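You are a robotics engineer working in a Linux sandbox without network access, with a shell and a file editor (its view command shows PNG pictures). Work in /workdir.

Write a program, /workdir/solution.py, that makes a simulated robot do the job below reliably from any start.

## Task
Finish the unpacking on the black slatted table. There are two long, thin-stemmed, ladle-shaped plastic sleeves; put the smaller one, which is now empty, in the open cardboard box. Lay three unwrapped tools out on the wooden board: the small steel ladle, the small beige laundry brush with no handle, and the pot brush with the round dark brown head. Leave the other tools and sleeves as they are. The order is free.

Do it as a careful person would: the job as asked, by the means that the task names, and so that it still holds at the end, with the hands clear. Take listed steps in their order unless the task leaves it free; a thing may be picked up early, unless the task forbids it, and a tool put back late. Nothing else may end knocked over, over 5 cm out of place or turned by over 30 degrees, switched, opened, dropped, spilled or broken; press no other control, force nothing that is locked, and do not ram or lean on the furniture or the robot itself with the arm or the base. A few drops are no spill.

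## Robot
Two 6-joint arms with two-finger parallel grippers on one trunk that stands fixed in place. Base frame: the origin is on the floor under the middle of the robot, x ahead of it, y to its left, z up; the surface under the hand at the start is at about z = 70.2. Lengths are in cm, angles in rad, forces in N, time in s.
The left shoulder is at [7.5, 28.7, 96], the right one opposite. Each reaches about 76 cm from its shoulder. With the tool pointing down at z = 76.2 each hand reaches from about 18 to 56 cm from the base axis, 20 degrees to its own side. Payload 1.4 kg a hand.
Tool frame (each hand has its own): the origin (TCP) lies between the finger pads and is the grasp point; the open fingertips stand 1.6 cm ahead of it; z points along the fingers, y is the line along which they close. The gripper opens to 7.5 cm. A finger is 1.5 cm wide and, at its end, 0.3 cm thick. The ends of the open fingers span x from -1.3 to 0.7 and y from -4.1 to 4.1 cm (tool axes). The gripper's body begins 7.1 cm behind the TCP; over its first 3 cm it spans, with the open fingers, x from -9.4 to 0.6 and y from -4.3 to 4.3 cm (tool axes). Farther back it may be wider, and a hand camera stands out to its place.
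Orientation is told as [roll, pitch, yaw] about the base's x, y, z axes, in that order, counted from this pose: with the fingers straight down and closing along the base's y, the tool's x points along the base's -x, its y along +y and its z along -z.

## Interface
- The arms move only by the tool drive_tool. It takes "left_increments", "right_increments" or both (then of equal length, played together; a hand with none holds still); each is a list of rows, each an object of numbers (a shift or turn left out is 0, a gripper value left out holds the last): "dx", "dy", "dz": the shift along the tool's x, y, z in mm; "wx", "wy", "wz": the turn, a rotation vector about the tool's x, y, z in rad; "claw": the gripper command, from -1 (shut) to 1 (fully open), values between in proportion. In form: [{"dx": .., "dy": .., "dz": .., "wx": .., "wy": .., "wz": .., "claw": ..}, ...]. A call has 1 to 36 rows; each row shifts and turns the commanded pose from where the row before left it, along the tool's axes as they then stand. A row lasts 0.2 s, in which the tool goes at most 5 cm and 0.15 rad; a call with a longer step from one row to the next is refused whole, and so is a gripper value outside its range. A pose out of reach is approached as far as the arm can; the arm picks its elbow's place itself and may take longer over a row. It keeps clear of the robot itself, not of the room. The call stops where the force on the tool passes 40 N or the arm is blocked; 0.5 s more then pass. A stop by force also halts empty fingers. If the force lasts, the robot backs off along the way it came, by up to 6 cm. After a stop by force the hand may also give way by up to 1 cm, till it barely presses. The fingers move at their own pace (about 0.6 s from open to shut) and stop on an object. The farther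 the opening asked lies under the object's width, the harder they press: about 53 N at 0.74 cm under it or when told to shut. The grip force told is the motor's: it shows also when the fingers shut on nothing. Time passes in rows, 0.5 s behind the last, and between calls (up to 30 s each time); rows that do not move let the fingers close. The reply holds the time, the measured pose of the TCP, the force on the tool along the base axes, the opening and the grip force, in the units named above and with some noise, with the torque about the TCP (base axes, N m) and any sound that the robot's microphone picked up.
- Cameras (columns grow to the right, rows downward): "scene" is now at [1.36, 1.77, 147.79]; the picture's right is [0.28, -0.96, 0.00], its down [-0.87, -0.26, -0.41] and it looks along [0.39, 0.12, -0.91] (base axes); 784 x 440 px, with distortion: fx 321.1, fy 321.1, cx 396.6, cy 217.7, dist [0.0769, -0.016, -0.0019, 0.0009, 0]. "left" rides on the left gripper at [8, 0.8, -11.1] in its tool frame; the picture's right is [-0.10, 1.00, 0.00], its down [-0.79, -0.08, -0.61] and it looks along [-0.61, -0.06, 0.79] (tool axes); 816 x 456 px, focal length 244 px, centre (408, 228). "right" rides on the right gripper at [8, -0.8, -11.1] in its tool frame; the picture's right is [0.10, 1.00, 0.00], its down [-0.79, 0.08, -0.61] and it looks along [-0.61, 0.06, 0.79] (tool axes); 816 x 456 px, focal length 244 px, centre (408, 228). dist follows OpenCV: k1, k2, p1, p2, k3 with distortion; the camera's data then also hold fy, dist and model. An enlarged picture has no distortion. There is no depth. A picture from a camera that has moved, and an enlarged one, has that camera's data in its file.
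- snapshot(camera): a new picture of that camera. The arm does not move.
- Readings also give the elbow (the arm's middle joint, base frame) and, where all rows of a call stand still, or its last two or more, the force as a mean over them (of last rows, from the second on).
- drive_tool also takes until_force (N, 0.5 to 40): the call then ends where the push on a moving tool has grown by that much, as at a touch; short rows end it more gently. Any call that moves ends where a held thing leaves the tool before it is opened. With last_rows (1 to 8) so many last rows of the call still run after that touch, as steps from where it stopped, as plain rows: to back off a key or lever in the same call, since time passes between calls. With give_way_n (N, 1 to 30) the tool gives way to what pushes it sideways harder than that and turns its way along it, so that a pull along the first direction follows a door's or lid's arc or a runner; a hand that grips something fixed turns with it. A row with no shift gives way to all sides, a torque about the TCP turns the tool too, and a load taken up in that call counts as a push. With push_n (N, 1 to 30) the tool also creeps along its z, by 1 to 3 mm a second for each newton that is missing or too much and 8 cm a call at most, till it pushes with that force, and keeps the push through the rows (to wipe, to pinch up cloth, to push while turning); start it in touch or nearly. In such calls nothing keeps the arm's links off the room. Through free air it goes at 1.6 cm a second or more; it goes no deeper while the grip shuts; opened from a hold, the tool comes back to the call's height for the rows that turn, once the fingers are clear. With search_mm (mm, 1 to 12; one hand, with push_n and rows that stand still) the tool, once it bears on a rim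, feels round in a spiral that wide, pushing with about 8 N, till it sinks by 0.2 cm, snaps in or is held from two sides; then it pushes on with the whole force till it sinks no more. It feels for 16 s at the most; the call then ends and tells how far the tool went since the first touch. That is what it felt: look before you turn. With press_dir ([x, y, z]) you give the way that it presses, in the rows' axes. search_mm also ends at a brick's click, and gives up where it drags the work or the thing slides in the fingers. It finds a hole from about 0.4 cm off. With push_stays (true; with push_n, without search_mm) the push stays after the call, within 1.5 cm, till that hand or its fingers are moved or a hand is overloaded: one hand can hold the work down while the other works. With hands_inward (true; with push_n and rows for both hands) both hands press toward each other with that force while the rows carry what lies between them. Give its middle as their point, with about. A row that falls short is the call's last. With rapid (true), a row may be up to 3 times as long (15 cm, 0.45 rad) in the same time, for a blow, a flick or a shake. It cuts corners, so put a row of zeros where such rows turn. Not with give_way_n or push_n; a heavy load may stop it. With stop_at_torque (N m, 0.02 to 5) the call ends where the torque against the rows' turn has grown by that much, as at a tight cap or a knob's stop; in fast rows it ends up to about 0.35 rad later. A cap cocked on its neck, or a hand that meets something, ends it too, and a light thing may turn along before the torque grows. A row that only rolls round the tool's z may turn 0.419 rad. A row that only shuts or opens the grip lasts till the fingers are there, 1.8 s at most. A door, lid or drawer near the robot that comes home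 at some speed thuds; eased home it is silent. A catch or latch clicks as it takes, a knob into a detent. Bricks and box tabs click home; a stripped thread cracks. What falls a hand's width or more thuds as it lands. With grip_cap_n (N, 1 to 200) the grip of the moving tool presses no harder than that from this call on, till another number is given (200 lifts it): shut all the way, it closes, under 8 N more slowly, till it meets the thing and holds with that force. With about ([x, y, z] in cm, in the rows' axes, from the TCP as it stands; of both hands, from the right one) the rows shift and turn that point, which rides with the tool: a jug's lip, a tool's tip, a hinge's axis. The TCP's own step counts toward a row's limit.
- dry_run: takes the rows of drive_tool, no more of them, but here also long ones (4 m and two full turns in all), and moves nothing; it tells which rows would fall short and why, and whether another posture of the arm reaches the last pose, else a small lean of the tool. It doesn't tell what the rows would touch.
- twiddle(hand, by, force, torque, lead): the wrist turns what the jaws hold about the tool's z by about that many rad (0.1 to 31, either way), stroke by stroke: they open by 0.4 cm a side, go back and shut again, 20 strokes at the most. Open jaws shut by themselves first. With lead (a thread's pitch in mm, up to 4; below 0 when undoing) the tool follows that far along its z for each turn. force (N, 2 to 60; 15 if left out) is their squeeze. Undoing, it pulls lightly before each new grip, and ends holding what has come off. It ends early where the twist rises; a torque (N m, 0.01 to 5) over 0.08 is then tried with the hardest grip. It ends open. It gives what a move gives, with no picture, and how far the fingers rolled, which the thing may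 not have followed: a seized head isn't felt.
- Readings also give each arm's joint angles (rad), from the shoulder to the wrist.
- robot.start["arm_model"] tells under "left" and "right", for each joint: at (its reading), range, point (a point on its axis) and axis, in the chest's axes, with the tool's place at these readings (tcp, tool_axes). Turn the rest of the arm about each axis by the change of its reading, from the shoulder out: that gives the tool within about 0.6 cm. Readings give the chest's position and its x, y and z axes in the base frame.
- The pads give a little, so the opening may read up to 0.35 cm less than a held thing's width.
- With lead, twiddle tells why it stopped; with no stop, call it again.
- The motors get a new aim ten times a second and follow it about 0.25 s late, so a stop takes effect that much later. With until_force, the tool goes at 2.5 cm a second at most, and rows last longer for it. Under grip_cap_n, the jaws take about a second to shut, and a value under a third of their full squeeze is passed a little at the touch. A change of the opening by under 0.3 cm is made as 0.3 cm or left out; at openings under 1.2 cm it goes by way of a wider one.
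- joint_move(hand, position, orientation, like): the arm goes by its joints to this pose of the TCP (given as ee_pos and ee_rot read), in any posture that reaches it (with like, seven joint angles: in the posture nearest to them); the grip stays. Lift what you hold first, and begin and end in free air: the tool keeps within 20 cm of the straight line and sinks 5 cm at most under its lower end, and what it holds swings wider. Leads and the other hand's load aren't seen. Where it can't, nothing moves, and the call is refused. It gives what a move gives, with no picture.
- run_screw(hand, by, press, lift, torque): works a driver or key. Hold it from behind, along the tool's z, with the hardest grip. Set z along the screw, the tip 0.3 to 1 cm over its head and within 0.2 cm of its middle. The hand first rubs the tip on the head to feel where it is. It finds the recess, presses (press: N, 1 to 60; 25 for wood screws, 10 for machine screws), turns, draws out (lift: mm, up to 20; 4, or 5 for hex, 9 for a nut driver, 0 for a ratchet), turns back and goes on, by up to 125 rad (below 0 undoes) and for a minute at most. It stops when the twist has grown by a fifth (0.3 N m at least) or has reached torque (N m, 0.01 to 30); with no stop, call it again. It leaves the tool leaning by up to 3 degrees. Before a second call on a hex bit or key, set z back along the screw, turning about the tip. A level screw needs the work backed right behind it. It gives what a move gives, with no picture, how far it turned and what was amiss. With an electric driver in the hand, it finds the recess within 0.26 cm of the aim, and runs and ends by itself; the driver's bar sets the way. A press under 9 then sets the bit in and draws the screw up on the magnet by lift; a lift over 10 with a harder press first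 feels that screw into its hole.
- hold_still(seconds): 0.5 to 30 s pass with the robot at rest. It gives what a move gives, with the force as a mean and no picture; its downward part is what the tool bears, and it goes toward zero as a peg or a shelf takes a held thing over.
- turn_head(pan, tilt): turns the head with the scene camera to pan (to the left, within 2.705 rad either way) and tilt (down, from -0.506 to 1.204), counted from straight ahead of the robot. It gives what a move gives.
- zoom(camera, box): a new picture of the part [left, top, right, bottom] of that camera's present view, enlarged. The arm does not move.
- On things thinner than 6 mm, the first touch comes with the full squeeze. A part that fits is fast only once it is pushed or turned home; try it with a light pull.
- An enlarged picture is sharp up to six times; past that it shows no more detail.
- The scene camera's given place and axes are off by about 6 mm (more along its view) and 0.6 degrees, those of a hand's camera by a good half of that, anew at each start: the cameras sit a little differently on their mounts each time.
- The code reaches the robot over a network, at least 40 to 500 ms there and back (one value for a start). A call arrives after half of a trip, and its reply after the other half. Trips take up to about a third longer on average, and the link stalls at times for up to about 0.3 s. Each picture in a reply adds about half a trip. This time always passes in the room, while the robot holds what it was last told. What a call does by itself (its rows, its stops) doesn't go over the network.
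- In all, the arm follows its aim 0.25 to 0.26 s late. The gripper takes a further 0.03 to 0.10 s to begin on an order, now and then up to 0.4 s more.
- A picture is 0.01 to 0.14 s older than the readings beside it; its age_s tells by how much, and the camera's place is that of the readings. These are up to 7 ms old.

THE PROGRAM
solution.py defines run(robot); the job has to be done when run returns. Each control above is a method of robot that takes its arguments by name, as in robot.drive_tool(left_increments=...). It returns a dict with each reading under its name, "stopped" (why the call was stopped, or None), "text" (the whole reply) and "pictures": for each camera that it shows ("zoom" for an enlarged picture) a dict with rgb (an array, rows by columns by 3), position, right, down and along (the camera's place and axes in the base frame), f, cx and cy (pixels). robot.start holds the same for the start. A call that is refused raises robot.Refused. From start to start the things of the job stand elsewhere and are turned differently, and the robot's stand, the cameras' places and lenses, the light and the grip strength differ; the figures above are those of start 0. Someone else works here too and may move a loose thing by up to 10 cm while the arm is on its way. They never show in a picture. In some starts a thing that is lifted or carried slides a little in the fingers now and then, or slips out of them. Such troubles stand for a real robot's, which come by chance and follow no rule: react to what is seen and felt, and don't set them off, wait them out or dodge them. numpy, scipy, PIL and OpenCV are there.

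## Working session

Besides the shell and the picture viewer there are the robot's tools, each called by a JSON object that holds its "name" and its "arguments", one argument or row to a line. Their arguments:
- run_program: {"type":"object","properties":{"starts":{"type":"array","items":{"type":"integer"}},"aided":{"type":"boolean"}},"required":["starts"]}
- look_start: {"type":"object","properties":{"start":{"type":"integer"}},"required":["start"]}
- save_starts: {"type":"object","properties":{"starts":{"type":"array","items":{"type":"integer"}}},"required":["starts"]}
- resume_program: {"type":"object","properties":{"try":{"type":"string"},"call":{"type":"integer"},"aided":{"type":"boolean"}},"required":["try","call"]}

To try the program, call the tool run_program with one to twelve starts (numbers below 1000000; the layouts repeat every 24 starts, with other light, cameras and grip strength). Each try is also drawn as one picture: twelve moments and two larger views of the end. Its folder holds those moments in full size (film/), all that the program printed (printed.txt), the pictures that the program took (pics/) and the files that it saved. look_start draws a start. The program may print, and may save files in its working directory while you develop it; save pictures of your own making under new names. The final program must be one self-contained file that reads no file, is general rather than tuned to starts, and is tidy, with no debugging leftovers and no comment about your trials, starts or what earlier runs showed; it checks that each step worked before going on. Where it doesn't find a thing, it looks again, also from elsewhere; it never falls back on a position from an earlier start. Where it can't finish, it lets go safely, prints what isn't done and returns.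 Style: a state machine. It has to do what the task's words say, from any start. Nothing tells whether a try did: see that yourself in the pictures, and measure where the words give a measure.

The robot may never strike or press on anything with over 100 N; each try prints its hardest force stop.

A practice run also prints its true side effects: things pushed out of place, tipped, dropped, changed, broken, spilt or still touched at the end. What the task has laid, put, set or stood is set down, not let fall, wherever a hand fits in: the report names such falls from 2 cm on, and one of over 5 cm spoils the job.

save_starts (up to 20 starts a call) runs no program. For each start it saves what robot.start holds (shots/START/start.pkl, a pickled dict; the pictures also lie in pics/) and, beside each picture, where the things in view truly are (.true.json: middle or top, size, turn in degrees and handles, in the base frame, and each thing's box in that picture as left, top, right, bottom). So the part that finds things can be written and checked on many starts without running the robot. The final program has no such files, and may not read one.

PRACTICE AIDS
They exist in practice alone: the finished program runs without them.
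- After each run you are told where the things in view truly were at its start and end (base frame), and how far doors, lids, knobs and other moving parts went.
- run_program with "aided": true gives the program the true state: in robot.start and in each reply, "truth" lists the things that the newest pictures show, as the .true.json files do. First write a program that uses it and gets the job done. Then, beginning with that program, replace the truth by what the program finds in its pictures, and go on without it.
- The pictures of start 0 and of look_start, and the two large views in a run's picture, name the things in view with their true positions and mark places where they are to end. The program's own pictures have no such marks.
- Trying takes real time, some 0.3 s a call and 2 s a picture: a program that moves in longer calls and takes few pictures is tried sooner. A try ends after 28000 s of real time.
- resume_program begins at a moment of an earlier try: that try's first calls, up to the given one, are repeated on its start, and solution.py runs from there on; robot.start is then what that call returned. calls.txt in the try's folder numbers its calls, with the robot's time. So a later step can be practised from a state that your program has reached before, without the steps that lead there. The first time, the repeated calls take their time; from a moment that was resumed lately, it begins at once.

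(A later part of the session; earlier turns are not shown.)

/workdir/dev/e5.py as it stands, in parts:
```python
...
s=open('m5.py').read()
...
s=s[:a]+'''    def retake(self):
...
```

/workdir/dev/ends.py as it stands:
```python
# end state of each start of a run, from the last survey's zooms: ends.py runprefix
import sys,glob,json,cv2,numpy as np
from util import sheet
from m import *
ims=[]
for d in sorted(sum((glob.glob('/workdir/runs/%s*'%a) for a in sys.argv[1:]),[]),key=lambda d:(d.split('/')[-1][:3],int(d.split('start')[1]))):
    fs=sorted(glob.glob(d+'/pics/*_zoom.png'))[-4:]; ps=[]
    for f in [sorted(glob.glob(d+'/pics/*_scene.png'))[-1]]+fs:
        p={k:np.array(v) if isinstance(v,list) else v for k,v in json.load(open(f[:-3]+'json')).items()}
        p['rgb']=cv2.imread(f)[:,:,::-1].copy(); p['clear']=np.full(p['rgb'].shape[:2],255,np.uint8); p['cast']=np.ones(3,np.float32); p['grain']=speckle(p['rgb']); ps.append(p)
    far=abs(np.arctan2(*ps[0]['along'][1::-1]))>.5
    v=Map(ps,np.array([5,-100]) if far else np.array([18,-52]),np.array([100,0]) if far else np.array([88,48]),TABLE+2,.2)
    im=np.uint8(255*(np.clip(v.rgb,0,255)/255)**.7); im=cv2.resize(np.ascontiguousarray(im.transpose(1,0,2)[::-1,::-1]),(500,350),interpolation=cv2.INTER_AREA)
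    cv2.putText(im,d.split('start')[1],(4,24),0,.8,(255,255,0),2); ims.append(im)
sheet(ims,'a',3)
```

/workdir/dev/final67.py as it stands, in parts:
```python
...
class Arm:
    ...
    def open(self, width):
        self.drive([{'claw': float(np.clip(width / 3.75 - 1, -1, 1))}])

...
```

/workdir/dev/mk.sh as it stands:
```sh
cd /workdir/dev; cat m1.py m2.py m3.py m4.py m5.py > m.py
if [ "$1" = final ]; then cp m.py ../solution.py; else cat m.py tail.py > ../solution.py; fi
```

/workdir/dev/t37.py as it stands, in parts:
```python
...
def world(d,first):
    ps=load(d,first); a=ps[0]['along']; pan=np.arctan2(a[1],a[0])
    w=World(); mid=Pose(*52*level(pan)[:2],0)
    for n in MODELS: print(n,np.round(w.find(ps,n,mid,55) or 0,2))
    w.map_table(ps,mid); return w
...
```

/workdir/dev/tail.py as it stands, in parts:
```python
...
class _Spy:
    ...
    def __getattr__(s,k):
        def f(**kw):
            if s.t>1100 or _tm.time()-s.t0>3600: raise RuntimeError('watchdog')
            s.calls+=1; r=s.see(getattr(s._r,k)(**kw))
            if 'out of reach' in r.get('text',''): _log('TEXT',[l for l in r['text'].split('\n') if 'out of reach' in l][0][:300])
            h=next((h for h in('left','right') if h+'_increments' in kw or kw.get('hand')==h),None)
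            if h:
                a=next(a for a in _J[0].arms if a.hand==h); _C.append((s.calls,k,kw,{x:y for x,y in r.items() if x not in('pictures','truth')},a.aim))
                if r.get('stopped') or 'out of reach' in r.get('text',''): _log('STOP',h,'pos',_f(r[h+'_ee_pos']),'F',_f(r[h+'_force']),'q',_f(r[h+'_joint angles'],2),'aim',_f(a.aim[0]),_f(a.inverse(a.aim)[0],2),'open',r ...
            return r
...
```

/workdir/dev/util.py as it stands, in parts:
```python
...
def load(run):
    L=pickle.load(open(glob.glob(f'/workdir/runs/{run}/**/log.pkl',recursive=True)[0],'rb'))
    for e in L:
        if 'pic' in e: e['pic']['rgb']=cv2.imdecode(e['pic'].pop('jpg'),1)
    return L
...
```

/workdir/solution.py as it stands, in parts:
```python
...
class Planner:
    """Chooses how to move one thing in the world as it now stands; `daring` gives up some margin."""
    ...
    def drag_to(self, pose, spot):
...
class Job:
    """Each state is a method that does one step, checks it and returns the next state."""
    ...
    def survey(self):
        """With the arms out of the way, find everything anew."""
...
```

View /workdir/pics/a.png

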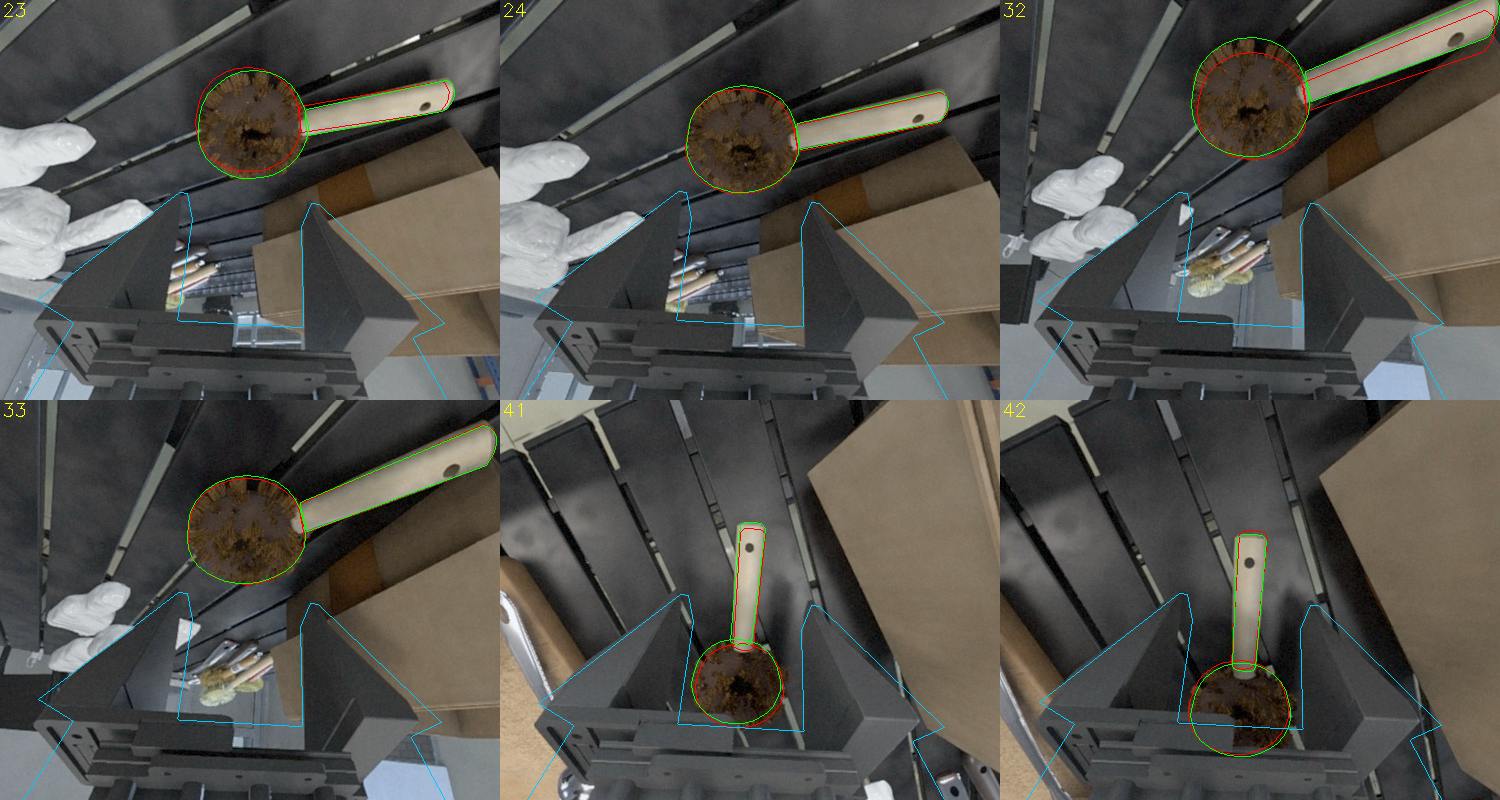

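```bash
cd /workdir/dev && cat > exp11.py <<'EOF'

# probe: the first moves of the pot brush push it under the plate
_p0=Planner.plan; _once=[0]
def _plan(s):
    if s.name=='pot brush' and s.world.poses[s.name].x<25: _once[0]=9
    if s.name=='pot brush' and _once[0]<4:
        pose=s.world.poses[s.name]; spot=pose._replace(x=22.5,y=-12.0)
        s.world.elbow_room=lambda n,p:np.full(len(p),5.)
        p=s.drag_to(pose,spot); del s.world.elbow_room
        _J[0].tries.clear()
        return p
    return _p0(s)
Planner.plan=_plan
_d0=Job.drag
def _drag(s): _once[0]+=1; return _d0(s)
Job.drag=_drag
_c0=Job.calibrate
def _cal(s):
    _c0(s); s.survey(); s.world.fallen.add('pot brush'); return s.survey
Job.calibrate=_cal
EOF
sh mk.sh && cat exp11.py >> ../solution.py
```

```text
(no output)
```

{"name": "resume_program", "arguments": {
  "try": "067_start123",
  "call": 149,
  "aided": true
}}

```text
start 123: the program ran to its end; ended at 750 s after 191 calls; force stops 0; side effects: none; picture: runs/074_start123/film.png
truly, at the start (base frame, cm): sauce ladle sleeve middle [54.9, -8.5, 70.9]; dispatch carton middle [31.6, 15.2, 76.7], turned -78.0 degrees; sauce ladle middle [23.5, -15.7, 70.6], turned -8.0 degrees; wooden board middle [35.0, -33.0, 71.3], turned 0.0 degrees; laundry brush middle [66.5, -25.4, 71.4], turned -26.0 degrees; coir pot brush middle [72.7, 22.1, 74.6], turned 16.0 degrees; paper cup middle [50.5, -45.0, 75.8], turned -90.0 degrees
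truly, at the end (base frame, cm): sauce ladle sleeve middle [31.7, 18.0, 71.9]; dispatch carton middle [31.6, 15.2, 76.7], turned -78.0 degrees; sauce ladle middle [36.3, -27.5, 73.0], turned -7.0 degrees; wooden board middle [35.0, -33.0, 71.3], turned 0.0 degrees; laundry brush middle [27.5, -33.1, 73.6], turned -74.0 degrees; coir pot brush middle [36.2, -37.3, 74.0], turned 12.0 degrees; paper cup middle [50.5, -45.0, 75.8], turned -90.0 degrees
Done: the sleeve is in the box, the tools on the board.
```

```bash
cd /workdir && cp dev/final67.py solution.py; grep -v "head \(board\|box\|cup\|sleeve\|ladle\|laundry\)\|settle\|ALIGN\|APPROACH\|CHOOSE\|SURVEY" runs/074_start123/log.txt | cut -c1-150 | head -150; cd dev; python3 - <<'EOF'
import pickle,numpy as np
C=pickle.load(open('../runs/074_start123/calls.pkl','rb'))
for a,b in zip(C,C[1:]):
    n,k,kw,r,aim=b
    if abs(r['right_opening']-2)<.08 and len(kw.get('right_increments',[]))>5 and aim[0][2]<74.5:
        for n,k,kw,r,aim in (a,b): print(n,len(kw.get('right_increments',[])),r['right_ee_pos'],np.round(aim[0],1),r['right_force'],r['right_opening'])
EOF
```

```text
  0 349.4 BEGIN
  0 349.4 ORIENT
  3 355.5 CALIBRATE
 19 378.5   find#11 head pot brush [0.69] [35.9 -14.3 -5.1 73.1] err [-2.2 0.9 1.9]
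 19 378.5   head [0.1 -0.2 0.0] [0.17 -0.24 0.07] left[0.06 0.15 -0.35][-2.8 -0.4 -4.0]-0.00 right[-0.13 -0.05 -0.27][1.9 -1.3 1.6]0.28 boarderr [-0.6
 24 378.5   find#18 head pot brush [0.65] [37.7 -14.9 -7.1 70.2] err [-0.4 0.3 -0.1]
 24 378.5   plan pot brush drag right merit 0.90 place 4.6 head 60 lean 10 -> [22.5 -12.0 -7.1 70.2] cpu 0.3
 28 416.9   fit#19 [37.9 -15.4 -8.6 70.2 -0.0] err [-0.2 -0.2 -1.6]
 31 421.2   fit#20 None 
 31 421.2   find#21 hand pot brush [0.1, 0.7] [35.9 -7.9 -14.1 70.2] err [-0.1 -0.4 -4.1]
 31 421.2   fit#22 [35.6 -8.0 -13.9 70.2 -0.0] err [-0.4 -0.5 -3.9]
 31 421.2   plan pot brush drag right merit 0.86 place 4.6 head 74 lean 20 -> [22.5 -12.0 -13.9 70.2] cpu 6.3
 35 432.4   fit#23 [35.5 -8.1 -15.5 70.8 5.6] err [-0.5 -0.6 -5.5]
 39 437.1   fit#24 [35.4 -8.1 -16.0 70.7 6.1] err [-0.6 -0.6 -6.0]
 39 437.1 DRAG
 56 463.8   find#31 head pot brush [0.0, 0.62] [33.9 -6.1 -17.1 70.2] err [-0.4 0.2 -1.1]
 56 463.8   plan pot brush drag right merit 0.83 place 4.6 head 80 lean 28 -> [22.5 -12.0 -17.1 70.2] cpu 0.3
 60 487.4   fit#32 [33.8 -7.1 -20.9 70.8 5.0] err [-0.5 -0.8 -4.9]
 64 492.4   fit#33 [33.8 -7.2 -22.2 70.7 5.0] err [-0.5 -0.9 -6.2]
 65 494.4 DRAG
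 82 520.4   find#40 head pot brush [0.04, 0.64] [28.2 -7.7 -29.1 70.2] err [-0.3 -0.0 -2.1]
 82 520.4   plan pot brush drag right merit 0.85 place 4.6 head 95 lean 20 -> [22.5 -12.0 -29.1 70.2] cpu 0.3
 86 544.0   fit#41 [27.9 -8.6 -30.6 71.1 3.6] err [-0.6 -0.9 -3.6]
 89 547.6   fit#42 [28.0 -8.8 -31.7 71.0 4.1] err [-0.5 -1.1 -4.7]
 92 552.1 DRAG
110 577.8   find#49 head pot brush [0.04, 0.66] [27.9 -7.9 -30.1 70.2] err [-0.3 0.0 -2.1]
110 577.8   plan pot brush drag right merit 0.86 place 4.6 head 96 lean 20 -> [22.5 -12.0 -30.1 70.2] cpu 0.3
114 601.0   fit#50 [27.7 -8.7 -31.7 71.0 3.3] err [-0.5 -0.8 -3.7]
118 606.0   fit#51 [27.7 -9.0 -33.1 71.1 3.9] err [-0.5 -1.1 -5.1]
120 609.2 DRAG
139 635.5   find#58 head pot brush [0.04, 0.67] [28.2 -7.2 -30.1 70.2] err [-0.3 0.1 -2.1]
139 635.5   plan pot brush drag right merit 0.93 place 4.6 head 62 lean 20 -> [34.0 -13.0 -10.1 70.2] cpu 0.8
143 659.0   fit#59 [27.6 -7.8 -32.3 70.6 4.7] err [-0.9 -0.5 -4.3]
147 664.0   fit#60 [27.5 -7.7 -33.1 70.4 4.7] err [-1.0 -0.4 -5.1]
147 664.0 DRAG
164 689.8   find#67 head pot brush [0.64] [34.1 -10.4 -25.1 70.2] err [-0.3 0.1 -1.1]
164 689.8   plan pot brush  right merit 0.87 place -3.5 head 0 lean -20 -> [35.6 -37.0 14.1 72.4] cpu 0.3
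168 704.1   fit#68 [33.4 -10.4 -26.8 70.2 -0.0] err [-1.0 0.1 -2.8]
170 706.8   fit#69 [33.5 -10.3 -25.2 70.2 -0.0] err [-0.9 0.2 -1.2]
172 710.2 GRASP
175 716.2     shut 1.86
175 716.2 CARRY
178 726.7   swing#70 [0.0 -3.5] true tilt 3
179 726.7   moved#71 board stays 0.77 [0.77]  err [-0.6 0.4 -0.0]
179 726.7 SET_DOWN
183 737.2   moved#72 board stays 0.65 [0.65]  err [-0.6 0.4 -0.0]
191 746.7   find#79 head pot brush [0.7] [35.5 -36.8 13.1 72.4] err [-0.7 0.5 1.1]
191 746.7 FINISH
191 746.7 PRINT Done: the sleeve is in the box, the tools on the board.
191 746.7 real 548 s
48 1 [39.3, -9.49, 74.99] [38.6 -9.2 73.4] [-3.3, -3.1, 10.6] 2.0
49 21 [25.62, -13.94, 73.04] [ 25.3 -13.3  73.4] [3.9, 1.4, -4.0] 2.0
74 1 [37.9, -8.86, 75.01] [37.  -8.8 73.4] [-6.3, -3.6, 13.7] 2.02
75 19 [28.96, -12.46, 74.84] [ 25.4 -13.8  73.4] [3.1, 0.3, 3.2] 2.03
102 1 [31.58, -11.29, 75.03] [ 31.1 -11.   73.9] [-1.7, -1.2, 12.2] 2.05
103 11 [25.84, -15.19, 73.61] [ 25.2 -14.7  73.9] [-0.3, -1.0, 0.3] 2.05
131 1 [31.32, -11.49, 74.96] [ 30.8 -11.2  73.1] [-5.1, -3.3, 20.7] 2.04
132 10 [29.85, -12.47, 75.02] [ 25.1 -14.8  73.1] [2.0, 2.4, 8.9] 2.03
156 1 [30.8, -10.17, 74.95] [30.2 -9.9 73.2] [-3.8, -4.6, 19.9] 2.03
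157 20 [39.71, -12.71, 74.98] [ 38.7 -14.3  73.2] [-3.1, 2.8, 8.9] 2.05
```

```bash
cd /workdir/dev && sed -i 's/s.t>1100 or _tm.time()-s.t0>3600/s.t>2500 or _tm.time()-s.t0>5400/' tail.py && sh mk.sh && for k in 1 2 3 4 5; do cp m$k.py bak75_m$k.py; done
```

```text
(no output)
```

{"name": "run_program", "arguments": {
  "starts": [133,134,135,137,138,139,140,141,142,143,144,145]
}}

```text
start 133: the program ran to its end; ended at 357 s after 173 calls; force stops 0; side effects: none; picture: runs/075_start133/film.png
truly, at the start (base frame, cm): sauce ladle sleeve middle [54.9, -3.5, 70.9]; dispatch carton middle [34.4, 15.0, 76.7], turned -6.0 degrees; sauce ladle middle [23.3, -9.3, 70.6], turned 9.0 degrees; wooden board middle [35.0, -28.0, 71.3], turned 0.0 degrees; laundry brush middle [65.5, -20.0, 71.4], turned 68.0 degrees; coir pot brush middle [72.7, 27.1, 74.6], turned 16.0 degrees; paper cup middle [50.5, -40.0, 75.8], turned -90.0 degrees
truly, at the end (base frame, cm): sauce ladle sleeve middle [35.8, 13.2, 71.7]; dispatch carton middle [34.4, 15.0, 76.7], turned -6.0 degrees; sauce ladle middle [36.8, -23.3, 73.0], turned -7.0 degrees; wooden board middle [35.0, -28.0, 71.3], turned 0.0 degrees; laundry brush middle [28.1, -28.1, 73.6], turned 81.0 degrees; coir pot brush middle [35.5, -32.4, 74.0], turned 14.0 degrees; paper cup middle [50.5, -40.0, 75.8], turned -90.0 degrees
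Done: the sleeve is in the box, the tools on the board.

start 134: the program ran to its end; ended at 436 s after 234 calls; force stops 0; side effects: none; picture: runs/075_start134/film.png
truly, at the start (base frame, cm): sauce ladle sleeve middle [54.9, 1.5, 70.9]; dispatch carton middle [33.1, 18.9, 76.7], turned -2.0 degrees; sauce ladle middle [28.1, -4.6, 70.8], turned 149.0 degrees; wooden board middle [35.0, -23.0, 71.3], turned 0.0 degrees; laundry brush middle [62.5, -21.0, 71.4], turned -68.0 degrees; coir pot brush middle [72.7, 32.1, 74.6], turned 16.0 degrees; paper cup middle [50.5, -35.0, 75.8], turned -90.0 degrees; oil dish middle [63.5, -36.5, 72.5], turned -90.0 degrees; burnt milk pan middle [57.0, -60.0, 75.1], turned -80.0 degrees
truly, at the end (base frame, cm): sauce ladle sleeve middle [35.2, 18.0, 72.1]; dispatch carton middle [33.1, 18.9, 76.7], turned -2.0 degrees; sauce ladle middle [34.9, -18.7, 73.0], turned -175.0 degrees; wooden board middle [35.0, -23.0, 71.3], turned 0.0 degrees; laundry brush middle [34.3, -24.0, 73.6], turned -11.0 degrees; coir pot brush middle [38.4, -28.5, 74.0], turned 14.0 degrees
Interrupted in grasp: the fingers closed to 0.0 cm on the pot brush
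Done: the sleeve is in the box, the tools on the board.

start 135: the program ran to its end; ended at 468 s after 224 calls; force stops 0; side effects: none; picture: runs/075_start135/film.png
truly, at the start (base frame, cm): sauce ladle sleeve middle [54.9, -8.5, 70.9]; dispatch carton middle [29.7, 11.8, 76.7], turned -90.0 degrees; sauce ladle middle [23.5, -14.1, 70.6], turned -26.0 degrees; wooden board middle [35.0, -33.0, 71.3], turned 0.0 degrees; laundry brush middle [64.0, -34.0, 71.4], turned 79.0 degrees; coir pot brush middle [72.7, 22.1, 74.6], turned 16.0 degrees; paper cup middle [50.5, -45.0, 75.8], turned -90.0 degrees
truly, at the end (base frame, cm): sauce ladle sleeve middle [31.1, 10.2, 71.8]; dispatch carton middle [29.7, 11.8, 76.7], turned -90.0 degrees; sauce ladle middle [36.1, -27.9, 73.0], turned -6.0 degrees; wooden board middle [35.0, -33.0, 71.3], turned 0.0 degrees; laundry brush middle [27.7, -32.6, 73.6], turned -19.0 degrees; coir pot brush middle [34.5, -36.8, 74.0], turned 13.0 degrees; paper cup middle [50.5, -45.0, 75.8], turned -90.0 degrees
Interrupted in carry: stopped in row 9 (right hand): the held thing left the tool; the commanded pose is now the measured one
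Done: the sleeve is in the box, the tools on the board.

start 137: the program ran to its end; ended at 352 s after 202 calls; force stops 0; side effects: none; picture: runs/075_start137/film.png
truly, at the start (base frame, cm): sauce ladle sleeve middle [54.9, -8.5, 70.9]; dispatch carton middle [29.7, 11.8, 76.7], turned -90.0 degrees; sauce ladle middle [31.1, -17.0, 70.8], turned -21.0 degrees; wooden board middle [35.0, -33.0, 71.3], turned 0.0 degrees; laundry brush middle [59.4, -27.6, 71.4], turned -21.0 degrees; coir pot brush middle [72.7, 22.1, 74.6], turned 16.0 degrees; paper cup middle [50.5, -45.0, 75.8], turned -90.0 degrees
truly, at the end (base frame, cm): sauce ladle sleeve middle [30.9, 10.0, 71.8]; dispatch carton middle [29.7, 11.8, 76.7], turned -90.0 degrees; sauce ladle middle [37.3, -28.0, 73.0], turned -6.0 degrees; wooden board middle [35.0, -33.0, 71.3], turned 0.0 degrees; laundry brush middle [28.2, -33.0, 73.6], turned -101.0 degrees; coir pot brush middle [36.3, -36.9, 74.0], turned 13.0 degrees; paper cup middle [50.5, -45.0, 75.8], turned -90.0 degrees
Interrupted in carry: stopped in row 9 (right hand): the held thing left the tool; the commanded pose is now the measured one
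Done: the sleeve is in the box, the tools on the board.

start 138: the program ran to its end; ended at 434 s after 204 calls; force stops 0; side effects: none; picture: runs/075_start138/film.png
truly, at the start (base frame, cm): sauce ladle sleeve middle [59.9, -3.5, 70.9]; dispatch carton middle [31.9, 15.1, 76.7], turned -82.0 degrees; sauce ladle middle [46.6, -13.8, 70.8], turned -172.0 degrees; wooden board middle [40.0, -28.0, 71.3], turned 0.0 degrees; laundry brush middle [64.2, -22.3, 71.4], turned -95.0 degrees; coir pot brush middle [77.7, 27.1, 74.6], turned 16.0 degrees; paper cup middle [55.5, -40.0, 75.8], turned -90.0 degrees
truly, at the end (base frame, cm): sauce ladle sleeve middle [31.0, 17.6, 71.9]; dispatch carton middle [31.9, 15.1, 76.7], turned -82.0 degrees; sauce ladle middle [39.7, -33.1, 73.0], turned 174.0 degrees; wooden board middle [40.0, -28.0, 71.3], turned 0.0 degrees; laundry brush middle [38.5, -27.8, 73.6], turned -21.0 degrees; coir pot brush middle [42.8, -23.3, 74.0], turned -14.0 degrees
Done: the sleeve is in the box, the tools on the board.

start 139: the program ran to its end; ended at 389 s after 175 calls; force stops 0; side effects: none; picture: runs/075_start139/film.png
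truly, at the start (base frame, cm): sauce ladle sleeve middle [54.9, -8.5, 70.9]; dispatch carton middle [32.7, 16.6, 76.7], turned 84.0 degrees; sauce ladle middle [23.8, -13.6, 70.6], turned 12.0 degrees; wooden board middle [35.0, -33.0, 71.3], turned 0.0 degrees; laundry brush middle [55.0, -30.1, 71.4], turned -123.0 degrees; coir pot brush middle [72.7, 22.1, 74.6], turned 16.0 degrees; paper cup middle [50.5, -45.0, 75.8], turned -90.0 degrees
truly, at the end (base frame, cm): sauce ladle sleeve middle [33.5, 15.8, 71.7]; dispatch carton middle [33.9, 16.7, 76.7], turned 84.0 degrees; sauce ladle middle [35.9, -28.6, 73.0], turned -6.0 degrees; wooden board middle [35.0, -33.0, 71.3], turned 0.0 degrees; laundry brush middle [28.1, -33.7, 73.6], turned 165.0 degrees; coir pot brush middle [38.9, -35.1, 74.0], turned -31.0 degrees; paper cup middle [50.5, -45.0, 75.8], turned -90.0 degrees
Done: the sleeve is in the box, the tools on the board.

start 140: the program ran to its end; ended at 448 s after 198 calls; force stops 0; side effects: none; picture: runs/075_start140/film.png
truly, at the start (base frame, cm): sauce ladle sleeve middle [59.9, -3.5, 70.9]; dispatch carton middle [36.5, 15.9, 76.7], turned 165.0 degrees; sauce ladle middle [29.3, -7.7, 70.6], turned -8.0 degrees; wooden board middle [40.0, -28.0, 71.3], turned 0.0 degrees; laundry brush middle [66.8, -22.6, 71.4], turned -41.0 degrees; coir pot brush middle [77.7, 27.1, 74.6], turned 16.0 degrees; paper cup middle [55.5, -40.0, 75.8], turned -90.0 degrees
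truly, at the end (base frame, cm): sauce ladle sleeve middle [39.5, 15.7, 71.7]; dispatch carton middle [36.5, 15.9, 76.7], turned 165.0 degrees; sauce ladle middle [41.9, -22.4, 73.0], turned -7.0 degrees; wooden board middle [40.0, -28.0, 71.3], turned 0.0 degrees; laundry brush middle [37.9, -27.3, 73.6], turned -26.0 degrees; coir pot brush middle [42.9, -32.0, 74.0], turned 14.0 degrees
Interrupted in carry: stopped in row 7 (right hand): the held thing left the tool; the commanded pose is now the measured one
Done: the sleeve is in the box, the tools on the board.

start 141: the program ran to its end; ended at 437 s after 211 calls; force stops 0; side effects: none; picture: runs/075_start141/film.png
truly, at the start (base frame, cm): sauce ladle sleeve middle [54.9, -8.5, 70.9]; dispatch carton middle [35.3, 15.5, 76.7], turned 168.0 degrees; sauce ladle middle [23.8, -15.8, 70.6], turned -20.0 degrees; wooden board middle [35.0, -33.0, 71.3], turned 0.0 degrees; laundry brush middle [64.6, -30.3, 71.4], turned -68.0 degrees; coir pot brush middle [72.7, 22.1, 74.6], turned 16.0 degrees; paper cup middle [50.5, -45.0, 75.8], turned -90.0 degrees
truly, at the end (base frame, cm): sauce ladle sleeve middle [37.1, 15.3, 71.7]; dispatch carton middle [34.1, 16.3, 76.7], turned 169.0 degrees; sauce ladle middle [36.0, -28.1, 73.0], turned -7.0 degrees; wooden board middle [35.0, -33.0, 71.3], turned 0.0 degrees; laundry brush middle [28.1, -33.3, 73.6], turned 165.0 degrees; coir pot brush middle [36.3, -37.5, 74.0], turned 15.0 degrees; paper cup middle [50.5, -45.0, 75.8], turned -90.0 degrees
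Interrupted in try_lift: stopped in row 6 (right hand): the held thing left the tool; the commanded pose is now the measured one
Done: the sleeve is in the box, the tools on the board.

start 142: the program ran to its end; ended at 327 s after 171 calls; force stops 0; side effects: none; picture: runs/075_start142/film.png
truly, at the start (base frame, cm): sauce ladle sleeve middle [59.9, -3.5, 70.9]; dispatch carton middle [34.1, 16.1, 76.7], turned 92.0 degrees; sauce ladle middle [34.0, -12.3, 70.8], turned -21.0 degrees; wooden board middle [40.0, -28.0, 71.3], turned 0.0 degrees; laundry brush middle [68.5, -31.9, 71.4], turned -178.0 degrees; coir pot brush middle [77.7, 27.1, 74.6], turned 16.0 degrees; paper cup middle [55.5, -40.0, 75.8], turned -90.0 degrees
truly, at the end (base frame, cm): sauce ladle sleeve middle [34.4, 17.5, 71.7]; dispatch carton middle [34.1, 16.1, 76.7], turned 92.0 degrees; sauce ladle middle [42.3, -33.0, 73.0], turned 8.0 degrees; wooden board middle [40.0, -28.0, 71.3], turned 0.0 degrees; laundry brush middle [33.2, -28.4, 73.6], turned 163.0 degrees; coir pot brush middle [39.7, -23.5, 74.0], turned -20.0 degrees
Done: the sleeve is in the box, the tools on the board.

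start 143: the program ran to its end; ended at 339 s after 185 calls; force stops 0; side effects: none; picture: runs/075_start143/film.png
truly, at the start (base frame, cm): sauce ladle sleeve middle [54.9, 1.5, 70.9]; dispatch carton middle [35.3, 19.8, 76.7], turned 3.0 degrees; sauce ladle middle [28.5, -7.7, 70.8], turned -179.0 degrees; wooden board middle [35.0, -23.0, 71.3], turned 0.0 degrees; laundry brush middle [69.4, -15.3, 71.4], turned 109.0 degrees; coir pot brush middle [72.7, 32.1, 74.6], turned 16.0 degrees; paper cup middle [50.5, -35.0, 75.8], turned -90.0 degrees
truly, at the end (base frame, cm): sauce ladle sleeve middle [36.2, 19.4, 71.9]; dispatch carton middle [35.1, 19.8, 76.7], turned 3.0 degrees; sauce ladle middle [34.5, -28.0, 73.0], turned 173.0 degrees; wooden board middle [35.0, -23.0, 71.3], turned 0.0 degrees; laundry brush middle [33.7, -23.6, 73.6], turned 167.0 degrees; coir pot brush middle [38.7, -19.3, 74.0], turned -18.0 degrees
Interrupted in grasp: the fingers closed to 0.2 cm on the sleeve
Done: the sleeve is in the box, the tools on the board.

start 144: the program ran to its end; ended at 329 s after 177 calls; force stops 0; side effects: none; picture: runs/075_start144/film.png
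truly, at the start (base frame, cm): sauce ladle sleeve middle [59.9, -3.5, 70.9]; dispatch carton middle [34.7, 16.8, 76.7], turned -90.0 degrees; sauce ladle middle [28.4, -12.7, 70.6], turned -1.0 degrees; wooden board middle [40.0, -28.0, 71.3], turned 0.0 degrees; laundry brush middle [61.0, -27.5, 71.4], turned -155.0 degrees; coir pot brush middle [77.7, 27.1, 74.6], turned 16.0 degrees; paper cup middle [55.5, -40.0, 75.8], turned -90.0 degrees
truly, at the end (base frame, cm): sauce ladle sleeve middle [35.4, 17.1, 71.8]; dispatch carton middle [34.7, 16.8, 76.7], turned -90.0 degrees; sauce ladle middle [41.5, -22.8, 73.0], turned -7.0 degrees; wooden board middle [40.0, -28.0, 71.3], turned 0.0 degrees; laundry brush middle [33.4, -27.9, 73.6], turned 157.0 degrees; coir pot brush middle [42.2, -31.6, 74.0], turned 13.0 degrees
Done: the sleeve is in the box, the tools on the board.

start 145: the program ran to its end; ended at 1079 s after 500 calls; force stops 0; side effects: none; picture: runs/075_start145/film.png
truly, at the start (base frame, cm): sauce ladle sleeve middle [45.0, -40.1, 70.9]; dispatch carton middle [48.7, -76.2, 76.7], turned -128.0 degrees; sauce ladle middle [71.6, -58.3, 70.5], turned 134.0 degrees; wooden board middle [76.4, -36.8, 71.3], turned 135.0 degrees; laundry brush middle [47.9, -20.4, 71.4], turned -36.0 degrees; coir pot brush middle [10.8, -49.1, 74.6], turned 151.0 degrees; laundry brush sleeve middle [33.0, -27.5, 71.8]; ladle sleeve middle [26.4, -30.2, 71.1]; laundry brush middle [32.6, -27.2, 71.4], turned 137.0 degrees; nylon pot brush middle [17.9, -46.0, 73.9], turned 139.0 degrees; wok turner middle [17.7, -36.0, 71.1], turned 145.0 degrees; shoe brush sleeve middle [24.7, -13.8, 71.4]; shoe brush middle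 [22.9, -15.1, 71.9], turned 126.0 degrees; flat brush middle [43.8, -29.6, 71.5], turned 124.0 degrees; skimmer middle [16.7, -41.0, 71.3], turned 150.0 degrees; sisal pot brush middle [18.2, -44.2, 71.9], turned 144.0 degrees
truly, at the end (base frame, cm): sauce ladle sleeve middle [52.5, -75.4, 71.8]; dispatch carton middle [48.7, -76.2, 76.7], turned -128.0 degrees; sauce ladle middle [76.2, -35.1, 73.0], turned 168.0 degrees; wooden board middle [76.4, -36.8, 71.3], turned 135.0 degrees; laundry brush middle [43.7, -9.9, 71.4], turned -16.0 degrees; coir pot brush middle [74.9, -43.5, 74.0], turned -30.0 degrees; red-handled pot brush middle [13.3, -48.0, 71.6], turned 162.0 degrees; nylon pot brush middle [18.3, -45.7, 73.9], turned 142.0 degrees; sisal pot brush middle [18.3, -44.2, 71.9], turned 145.0 degrees; skimmer middle [16.7, -41.0, 71.3], turned 150.0 degrees; wok turner middle [17.7, -36.0, 71.1], turned 145.0 degrees
Interrupted in grasp: the fingers did not get down round the pot brush
Interrupted in grasp: the fingers did not get down round the pot brush
Interrupted in align: the hand does not see the pot brush
Interrupted in align: the hand does not see the pot brush
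Not done: laundry brush.
```

```bash
cd /workdir/dev && sh mk.sh final && cp ../solution.py final75.py && python3 ends.py 075; cd ..; grep -v "head \(board\|box\|cup\|sleeve\)\|settle\|ALIGN\|APPROACH\|CHOOSE\|SURVEY" runs/075_start145/log.txt | cut -c1-150 | head -190
```

```text
  0   0.0 BEGIN
  0   0.0 ORIENT
  8  23.0 CALIBRATE
 15  38.9   head [0.2 -0.0 -0.0] [0.02 0.68 0.01] left[-0.00 0.00 -0.35][-0.0 0.0 0.0]0.00 right[0.08 0.13 -0.50][0.3 2.0 -2.0]-0.00 board box
 20  38.9   find#11 head ladle [0.49] [71.4 -58.0 134.4 70.2] 
 20  38.9   find#12 head laundry brush [0.75] [48.5 -20.8 146.4 70.2] 
 20  38.9   find#13 head pot brush [0.25] None 
 20  38.9   plan laundry brush drag right merit 0.93 place 0.0 head -135 lean 20 -> [52.0 -21.0 146.4 70.2] cpu 1.6
 24  79.7   fit#14 [47.7 -20.2 144.7 69.8 -0.3] 
 28  83.9   fit#15 [48.0 -20.1 142.8 69.4 -0.9] 
 30  86.6 DRAG
 46 106.3   find#20 head ladle [0.49, 0.49] [71.4 -58.0 134.4 70.2] 
 46 106.3   find#21 head laundry brush [0.59, 0.59] None 
 46 106.3   find#22 head pot brush [0.22] None 
 46 106.3   plan ladle  right merit 0.04 place 2.2 head 180 lean 54 -> [75.4 -35.0 168.3 72.4] cpu 0.3
 50 136.2   find#23 hand ladle [0.41] [71.5 -58.5 134.4 70.2] 
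 54 139.7   find#24 hand ladle [0.46] [71.5 -59.0 134.4 70.2] 
 57 144.1 GRASP
 61 150.6     shut 1.64
 61 150.6 CARRY
 63 157.7   moved#25 board stays 0.45 [0.45]  
 63 157.7 SET_DOWN
 69 165.0   moved#26 board stays 0.21 [0.21]  
 77 177.4   find#31 head ladle [0.45, 0.46] [76.0 -35.1 167.4 72.4] 
 77 177.4   find#32 head laundry brush [0.59] None 
 77 177.4   find#33 head pot brush [0.23] None 
 77 177.4   plan sleeve  right merit -0.68 place -2.0 head 180 lean 0 -> [52.9 -77.3 -128.7 70.8] cpu 2.9
 81 207.2   find#34 hand sleeve [0.84] [45.1 -40.4 138.4 70.2] 
 84 210.2   find#35 hand sleeve [0.82] [45.1 -40.7 138.4 70.2] 
 86 212.7 GRASP
 89 218.2     shut pinch 0.2 3.5
 89 218.2 TRY_LIFT
 90 220.5   shut rise 3.7 squeeze 4.0
 90 220.5 CARRY
 93 235.8   moved#36 box stays 0.18 [0.19]  
 93 235.8 SET_DOWN
101 249.4   moved#37 box stays 0.39 [0.39]  
103 254.7 LOOK_IN_BOX
105 256.8   boxed True
111 263.3   find#42 head ladle [0.46, 0.46] [76.0 -35.1 167.4 72.4] 
111 263.3   find#43 head laundry brush [0.59] None 
111 263.3   find#44 head pot brush [0.28] None 
111 263.3 SCOUT
114 284.2   find#45 hand laundry brush [0.5] None 
114 284.2   find#46 hand pot brush [0.1] None 
116 292.3   find#47 hand laundry brush [0.53] None 
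116 292.3   find#48 hand pot brush [0.51] [9.7 -50.2 158.4 70.2] 
116 292.3   plan pot brush  right merit 0.96 place -3.5 head 180 lean -10 -> [58.0 -15.0 -45.0 70.2] cpu 3.8
120 306.9   fit#49 [11.2 -50.1 149.2 70.2 -0.0] 
124 311.9   fit#50 [10.8 -50.0 149.2 70.2 -0.0] 
125 313.4 GRASP
131 320.3 PRINT Interrupted in grasp: the fingers did not get down round the pot brush
131 320.3 RECOVER
139 327.1   find#55 head ladle [0.46, 0.46] [76.0 -35.1 167.4 72.4] 
139 327.1   find#56 head laundry brush [0.59] None 
139 327.1   find#57 head pot brush [0.05, 0.28] None 
139 327.1 SCOUT
142 347.1   find#58 hand laundry brush [0.5] None 
142 347.1   find#59 hand pot brush [0.09] None 
144 354.8   find#60 hand laundry brush [0.53] None 
144 354.8   find#61 hand pot brush [0.57] [9.7 -50.2 158.4 70.2] 
144 354.8   plan pot brush  right merit 0.86 place -4.8 head 180 lean -10 -> [58.0 -15.0 -45.0 70.2] cpu 3.5
148 368.9   fit#62 [11.1 -50.3 148.3 70.2 -0.0] 
150 372.0   fit#63 [10.8 -50.2 148.0 70.2 0.0] 
151 373.5 GRASP
157 380.2 PRINT Interrupted in grasp: the fingers did not get down round the pot brush
157 380.2 RECOVER
165 386.8   find#68 head ladle [0.46, 0.46] [76.0 -35.1 167.4 72.4] 
165 386.8   find#69 head laundry brush [0.59] None 
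165 386.8   find#70 head pot brush [0.04, 0.26] None 
165 386.8 SCOUT
168 407.3   find#71 hand laundry brush [0.49] None 
168 407.3   find#72 hand pot brush [0.1] None 
170 415.0   find#73 hand laundry brush [0.51] None 
170 415.0   find#74 hand pot brush [0.56] [10.1 -50.4 158.4 70.2] 
170 415.0   plan pot brush  right merit 0.79 place -3.5 head 180 lean 0 -> [58.0 -15.0 -45.0 70.2] cpu 3.1
174 428.6   fit#75 None 
174 428.6   find#76 hand pot brush [0.45] [11.9 -51.3 154.4 70.2] 
174 428.6   fit#77 [12.6 -51.3 148.9 70.2 -0.0] 
177 434.1   fit#78 [11.8 -51.0 150.5 70.2 -0.0] 
180 436.8   fit#79 None 
180 436.8   find#80 hand pot brush [0.5] [11.9 -51.2 151.5 70.2] 
180 436.8   fit#81 [11.8 -51.1 150.3 70.2 -0.0] 
180 436.8 GRASP
187 448.2     shut 1.87
187 448.2 CARRY
191 470.6   swing#82 [34.4 -3.5] true tilt None
191 470.6 REPLAN
191 470.6   plan pot brush  right merit 1.11 place -3.5 head 180 lean 0 -> [60.0 -19.0 -60.0 70.2] cpu 1.2
191 470.6 CARRY
192 476.7 LAY_DOWN
194 485.6 SET_DOWN
208 504.7   find#87 head ladle [0.46, 0.45] [76.0 -35.1 167.4 72.4] 
208 504.7   find#88 head laundry brush [0.65] [53.6 -20.7 -27.0 70.2] 
208 504.7   find#89 head pot brush [0.68] [60.3 -20.2 -59.0 70.2] 
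208 504.7   plan laundry brush drag right merit 0.93 place 0.0 head 47 lean 20 -> [50.0 -19.0 -47.1 70.2] cpu 1.2
212 523.6   fit#90 [53.6 -20.1 -32.3 69.6 -1.1] 
215 526.7   fit#91 [53.6 -20.2 -33.9 69.6 -1.4] 
218 530.4 DRAG
234 551.6   find#96 head ladle [0.46, 0.46] [76.0 -35.1 167.4 72.4] 
234 551.6   find#97 head laundry brush [0.72] [50.4 -19.8 -32.1 70.2] 
234 551.6   find#98 head pot brush [0.68] [60.3 -20.2 -59.0 70.2] 
234 551.6   plan laundry brush drag right merit 0.93 place 0.0 head 47 lean 20 -> [48.0 -17.0 -32.1 70.2] cpu 1.3
238 569.9   fit#99 [49.4 -19.5 -28.0 70.2 0.2] 
242 574.3   fit#100 [48.9 -19.4 -24.1 70.4 -1.1] 
245 578.0 DRAG
262 599.5   find#105 head ladle [0.46, 0.46] [76.0 -35.1 167.4 72.4] 
262 599.5   find#106 head laundry brush [0.67, 0.66] [49.9 -17.4 -32.1 70.2] 
262 599.5   find#107 head pot brush [0.69] [60.3 -20.2 -59.0 70.2] 
262 599.5   plan laundry brush drag right merit 0.93 place 0.0 head 50 lean 20 -> [46.0 -15.0 -32.1 70.2] cpu 1.6
266 618.9   fit#108 [49.5 -16.5 -36.1 69.5 0.0] 
270 623.3   fit#109 [49.6 -16.5 -34.3 69.4 -0.1] 
273 626.9 DRAG
288 646.5   find#114 head ladle [0.46, 0.46] [76.0 -35.1 167.4 72.4] 
288 646.5   find#115 head laundry brush [0.77] [46.6 -16.1 -32.1 70.2] 
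288 646.5   find#116 head pot brush [0.69] [60.3 -20.2 -59.0 70.2] 
288 646.5   plan laundry brush drag right merit 0.93 place 0.0 head 53 lean 20 -> [46.0 -13.0 -32.1 70.2] cpu 1.4
292 665.4   fit#117 [46.2 -15.3 -33.2 69.5 0.5] 
296 669.6   fit#118 [46.6 -15.2 -39.3 69.4 -1.4] 
299 673.6 DRAG
315 693.9   find#123 head ladle [0.46, 0.46] [76.0 -35.1 167.4 72.4] 
315 693.9   find#124 head laundry brush [0.73] [46.4 -14.0 -20.1 70.2] 
315 693.9   find#125 head pot brush [0.69] [60.3 -20.2 -59.0 70.2] 
315 693.9   plan laundry brush drag right merit 0.93 place 0.0 head 43 lean 20 -> [46.0 -11.0 -20.1 70.2] cpu 1.7
319 712.2   fit#126 [45.9 -13.1 -22.9 69.8 0.2] 
321 714.5   fit#127 [45.0 -13.4 -20.6 70.1 1.1] 
324 717.4   fit#128 [45.1 -13.6 -16.0 70.3 1.4] 
326 720.4 DRAG
342 741.5   find#133 head ladle [0.46, 0.46] [76.0 -35.1 167.4 72.4] 
342 741.5   find#134 head laundry brush [0.75] [48.2 -11.4 -20.1 70.2] 
342 741.5   find#135 head pot brush [0.68] [60.3 -20.1 -59.0 70.2] 
342 741.5   plan laundry brush drag right merit 0.93 place 0.0 head 45 lean 20 -> [46.0 -9.0 -20.1 70.2] cpu 1.7
346 761.0   fit#136 [47.0 -11.1 -19.6 70.5 -2.6] 
350 765.1   fit#137 [47.6 -10.5 -19.8 70.1 -2.0] 
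352 766.9   fit#138 [47.7 -10.5 -19.5 70.1 -0.4] 
352 766.9 DRAG
368 787.6   find#143 head ladle [0.46, 0.46] [76.0 -35.1 167.4 72.4] 
368 787.6   find#144 head laundry brush [0.73] [47.0 -9.7 -23.1 70.2] 
368 787.6   find#145 head pot brush [0.67] [60.3 -20.2 -59.0 70.2] 
368 787.6   plan laundry brush drag right merit 0.93 place 0.0 head 50 lean 20 -> [44.0 -9.0 -23.1 70.2] cpu 1.8
372 807.5   fit#146 [46.5 -8.7 -20.4 70.0 2.3] 
376 811.5   fit#147 [46.7 -8.6 -23.4 69.6 1.6] 
378 814.2 DRAG
393 834.9   find#152 head ladle [0.46, 0.46] [76.0 -35.1 167.4 72.4] 
393 834.9   find#153 head laundry brush [0.73] [44.4 -10.3 -8.1 70.2] 
393 834.9   find#154 head pot brush [0.68] [60.3 -20.1 -59.0 70.2] 
393 834.9   plan pot brush  right merit 0.76 place -3.5 head 0 lean 50 -> [76.1 -41.3 -21.9 72.4] cpu 0.4
397 853.7   fit#155 [58.9 -17.9 -60.8 70.2 -0.0] 
401 858.1   fit#156 [58.4 -17.1 -59.8 70.2 -0.1] 
405 861.8   fit#157 [58.4 -17.3 -60.2 70.1 -0.1] 
408 865.4 GRASP
411 871.3     shut 1.83
411 871.3 CARRY
414 882.2   swing#158 [0.0 -3.5] true tilt None
415 882.2   moved#159 board stays 0.84 [0.85]  
415 882.2 SET_DOWN
422 896.1   moved#160 board stays 0.63 [0.63]  
430 908.7   find#165 head ladle [0.46, 0.45] [76.0 -35.1 167.4 72.4] 
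430 908.7   find#166 head laundry brush [0.73] [44.4 -10.3 -8.1 70.2] 
430 908.7   find#167 head pot brush [0.54] [78.8 -42.4 -22.9 72.4] 
430 908.7   plan pot brush  right merit 0.00 place -4.8 head 0 lean 54 -> [76.1 -41.3 -21.9 72.4] cpu 0.3
434 928.4   fit#168 [78.2 -42.1 -20.8 72.4 0.0] 
438 933.2   fit#169 None 
438 933.2   find#170 hand pot brush [0.28, 0.4] [98.6 -52.5 -43.1 70.2] 
438 933.2   fit#171 None 
438 933.2 PRINT Interrupted in align: the hand does not see the pot brush
438 933.2 RECOVER
446 950.8   find#176 head ladle [0.45, 0.45] [76.0 -35.1 167.4 72.4] 
446 950.8   find#177 head laundry brush [0.73] [44.4 -10.3 -8.1 70.2] 
446 950.8   find#178 head pot brush [0.0, 0.6] [79.3 -42.4 -22.1 72.4] 
446 950.8   plan pot brush  right merit -0.30 place -4.8 head 0 lean 54 -> [76.1 -41.3 -21.9 72.4] cpu 0.3
450 975.7   fit#179 [79.9 -42.8 -21.3 72.4 0.0] 
454 980.4   fit#180 None 
454 980.4   find#181 hand pot brush [0.36, 0.43] [101.6 -54.5 -44.1 70.2] 
454 980.4   fit#182 None 
454 980.4 PRINT Interrupted in align: the hand does not see the pot brush
454 980.4 RECOVER
462 999.3   find#187 head ladle [0.45, 0.45] [76.0 -35.1 167.4 72.4] 
462 999.3   find#188 head laundry brush [0.73] [44.4 -10.3 -8.1 70.2] 
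462 999.3   find#189 head pot brush [0.0, 0.61] [79.4 -42.3 -21.1 72.4] 
462 999.3   plan pot brush  right merit -0.35 place -6.2 head 0 lean 50 -> [75.3 -43.8 -30.6 72.4] cpu 0.3
466 1023.7   fit#190 [78.4 -42.0 -22.3 72.4 0.0] 
469 1027.6   fit#191 [79.1 -42.5 -23.7 72.4 0.0] 
473 1032.4   fit#192 [78.0 -42.1 -22.2 72.5 0.0] 
477 1037.8   fit#193 [79.0 -42.5 -23.6 72.5 0.0] 
480 1042.8 GRASP
485 1050.6     shut 1.87
485 1050.6 CARRY
487 1056.2   swing#194 [0.0 -6.2] true tilt None
488 1056.2   moved#195 board stays 0.82 [0.82]  
```

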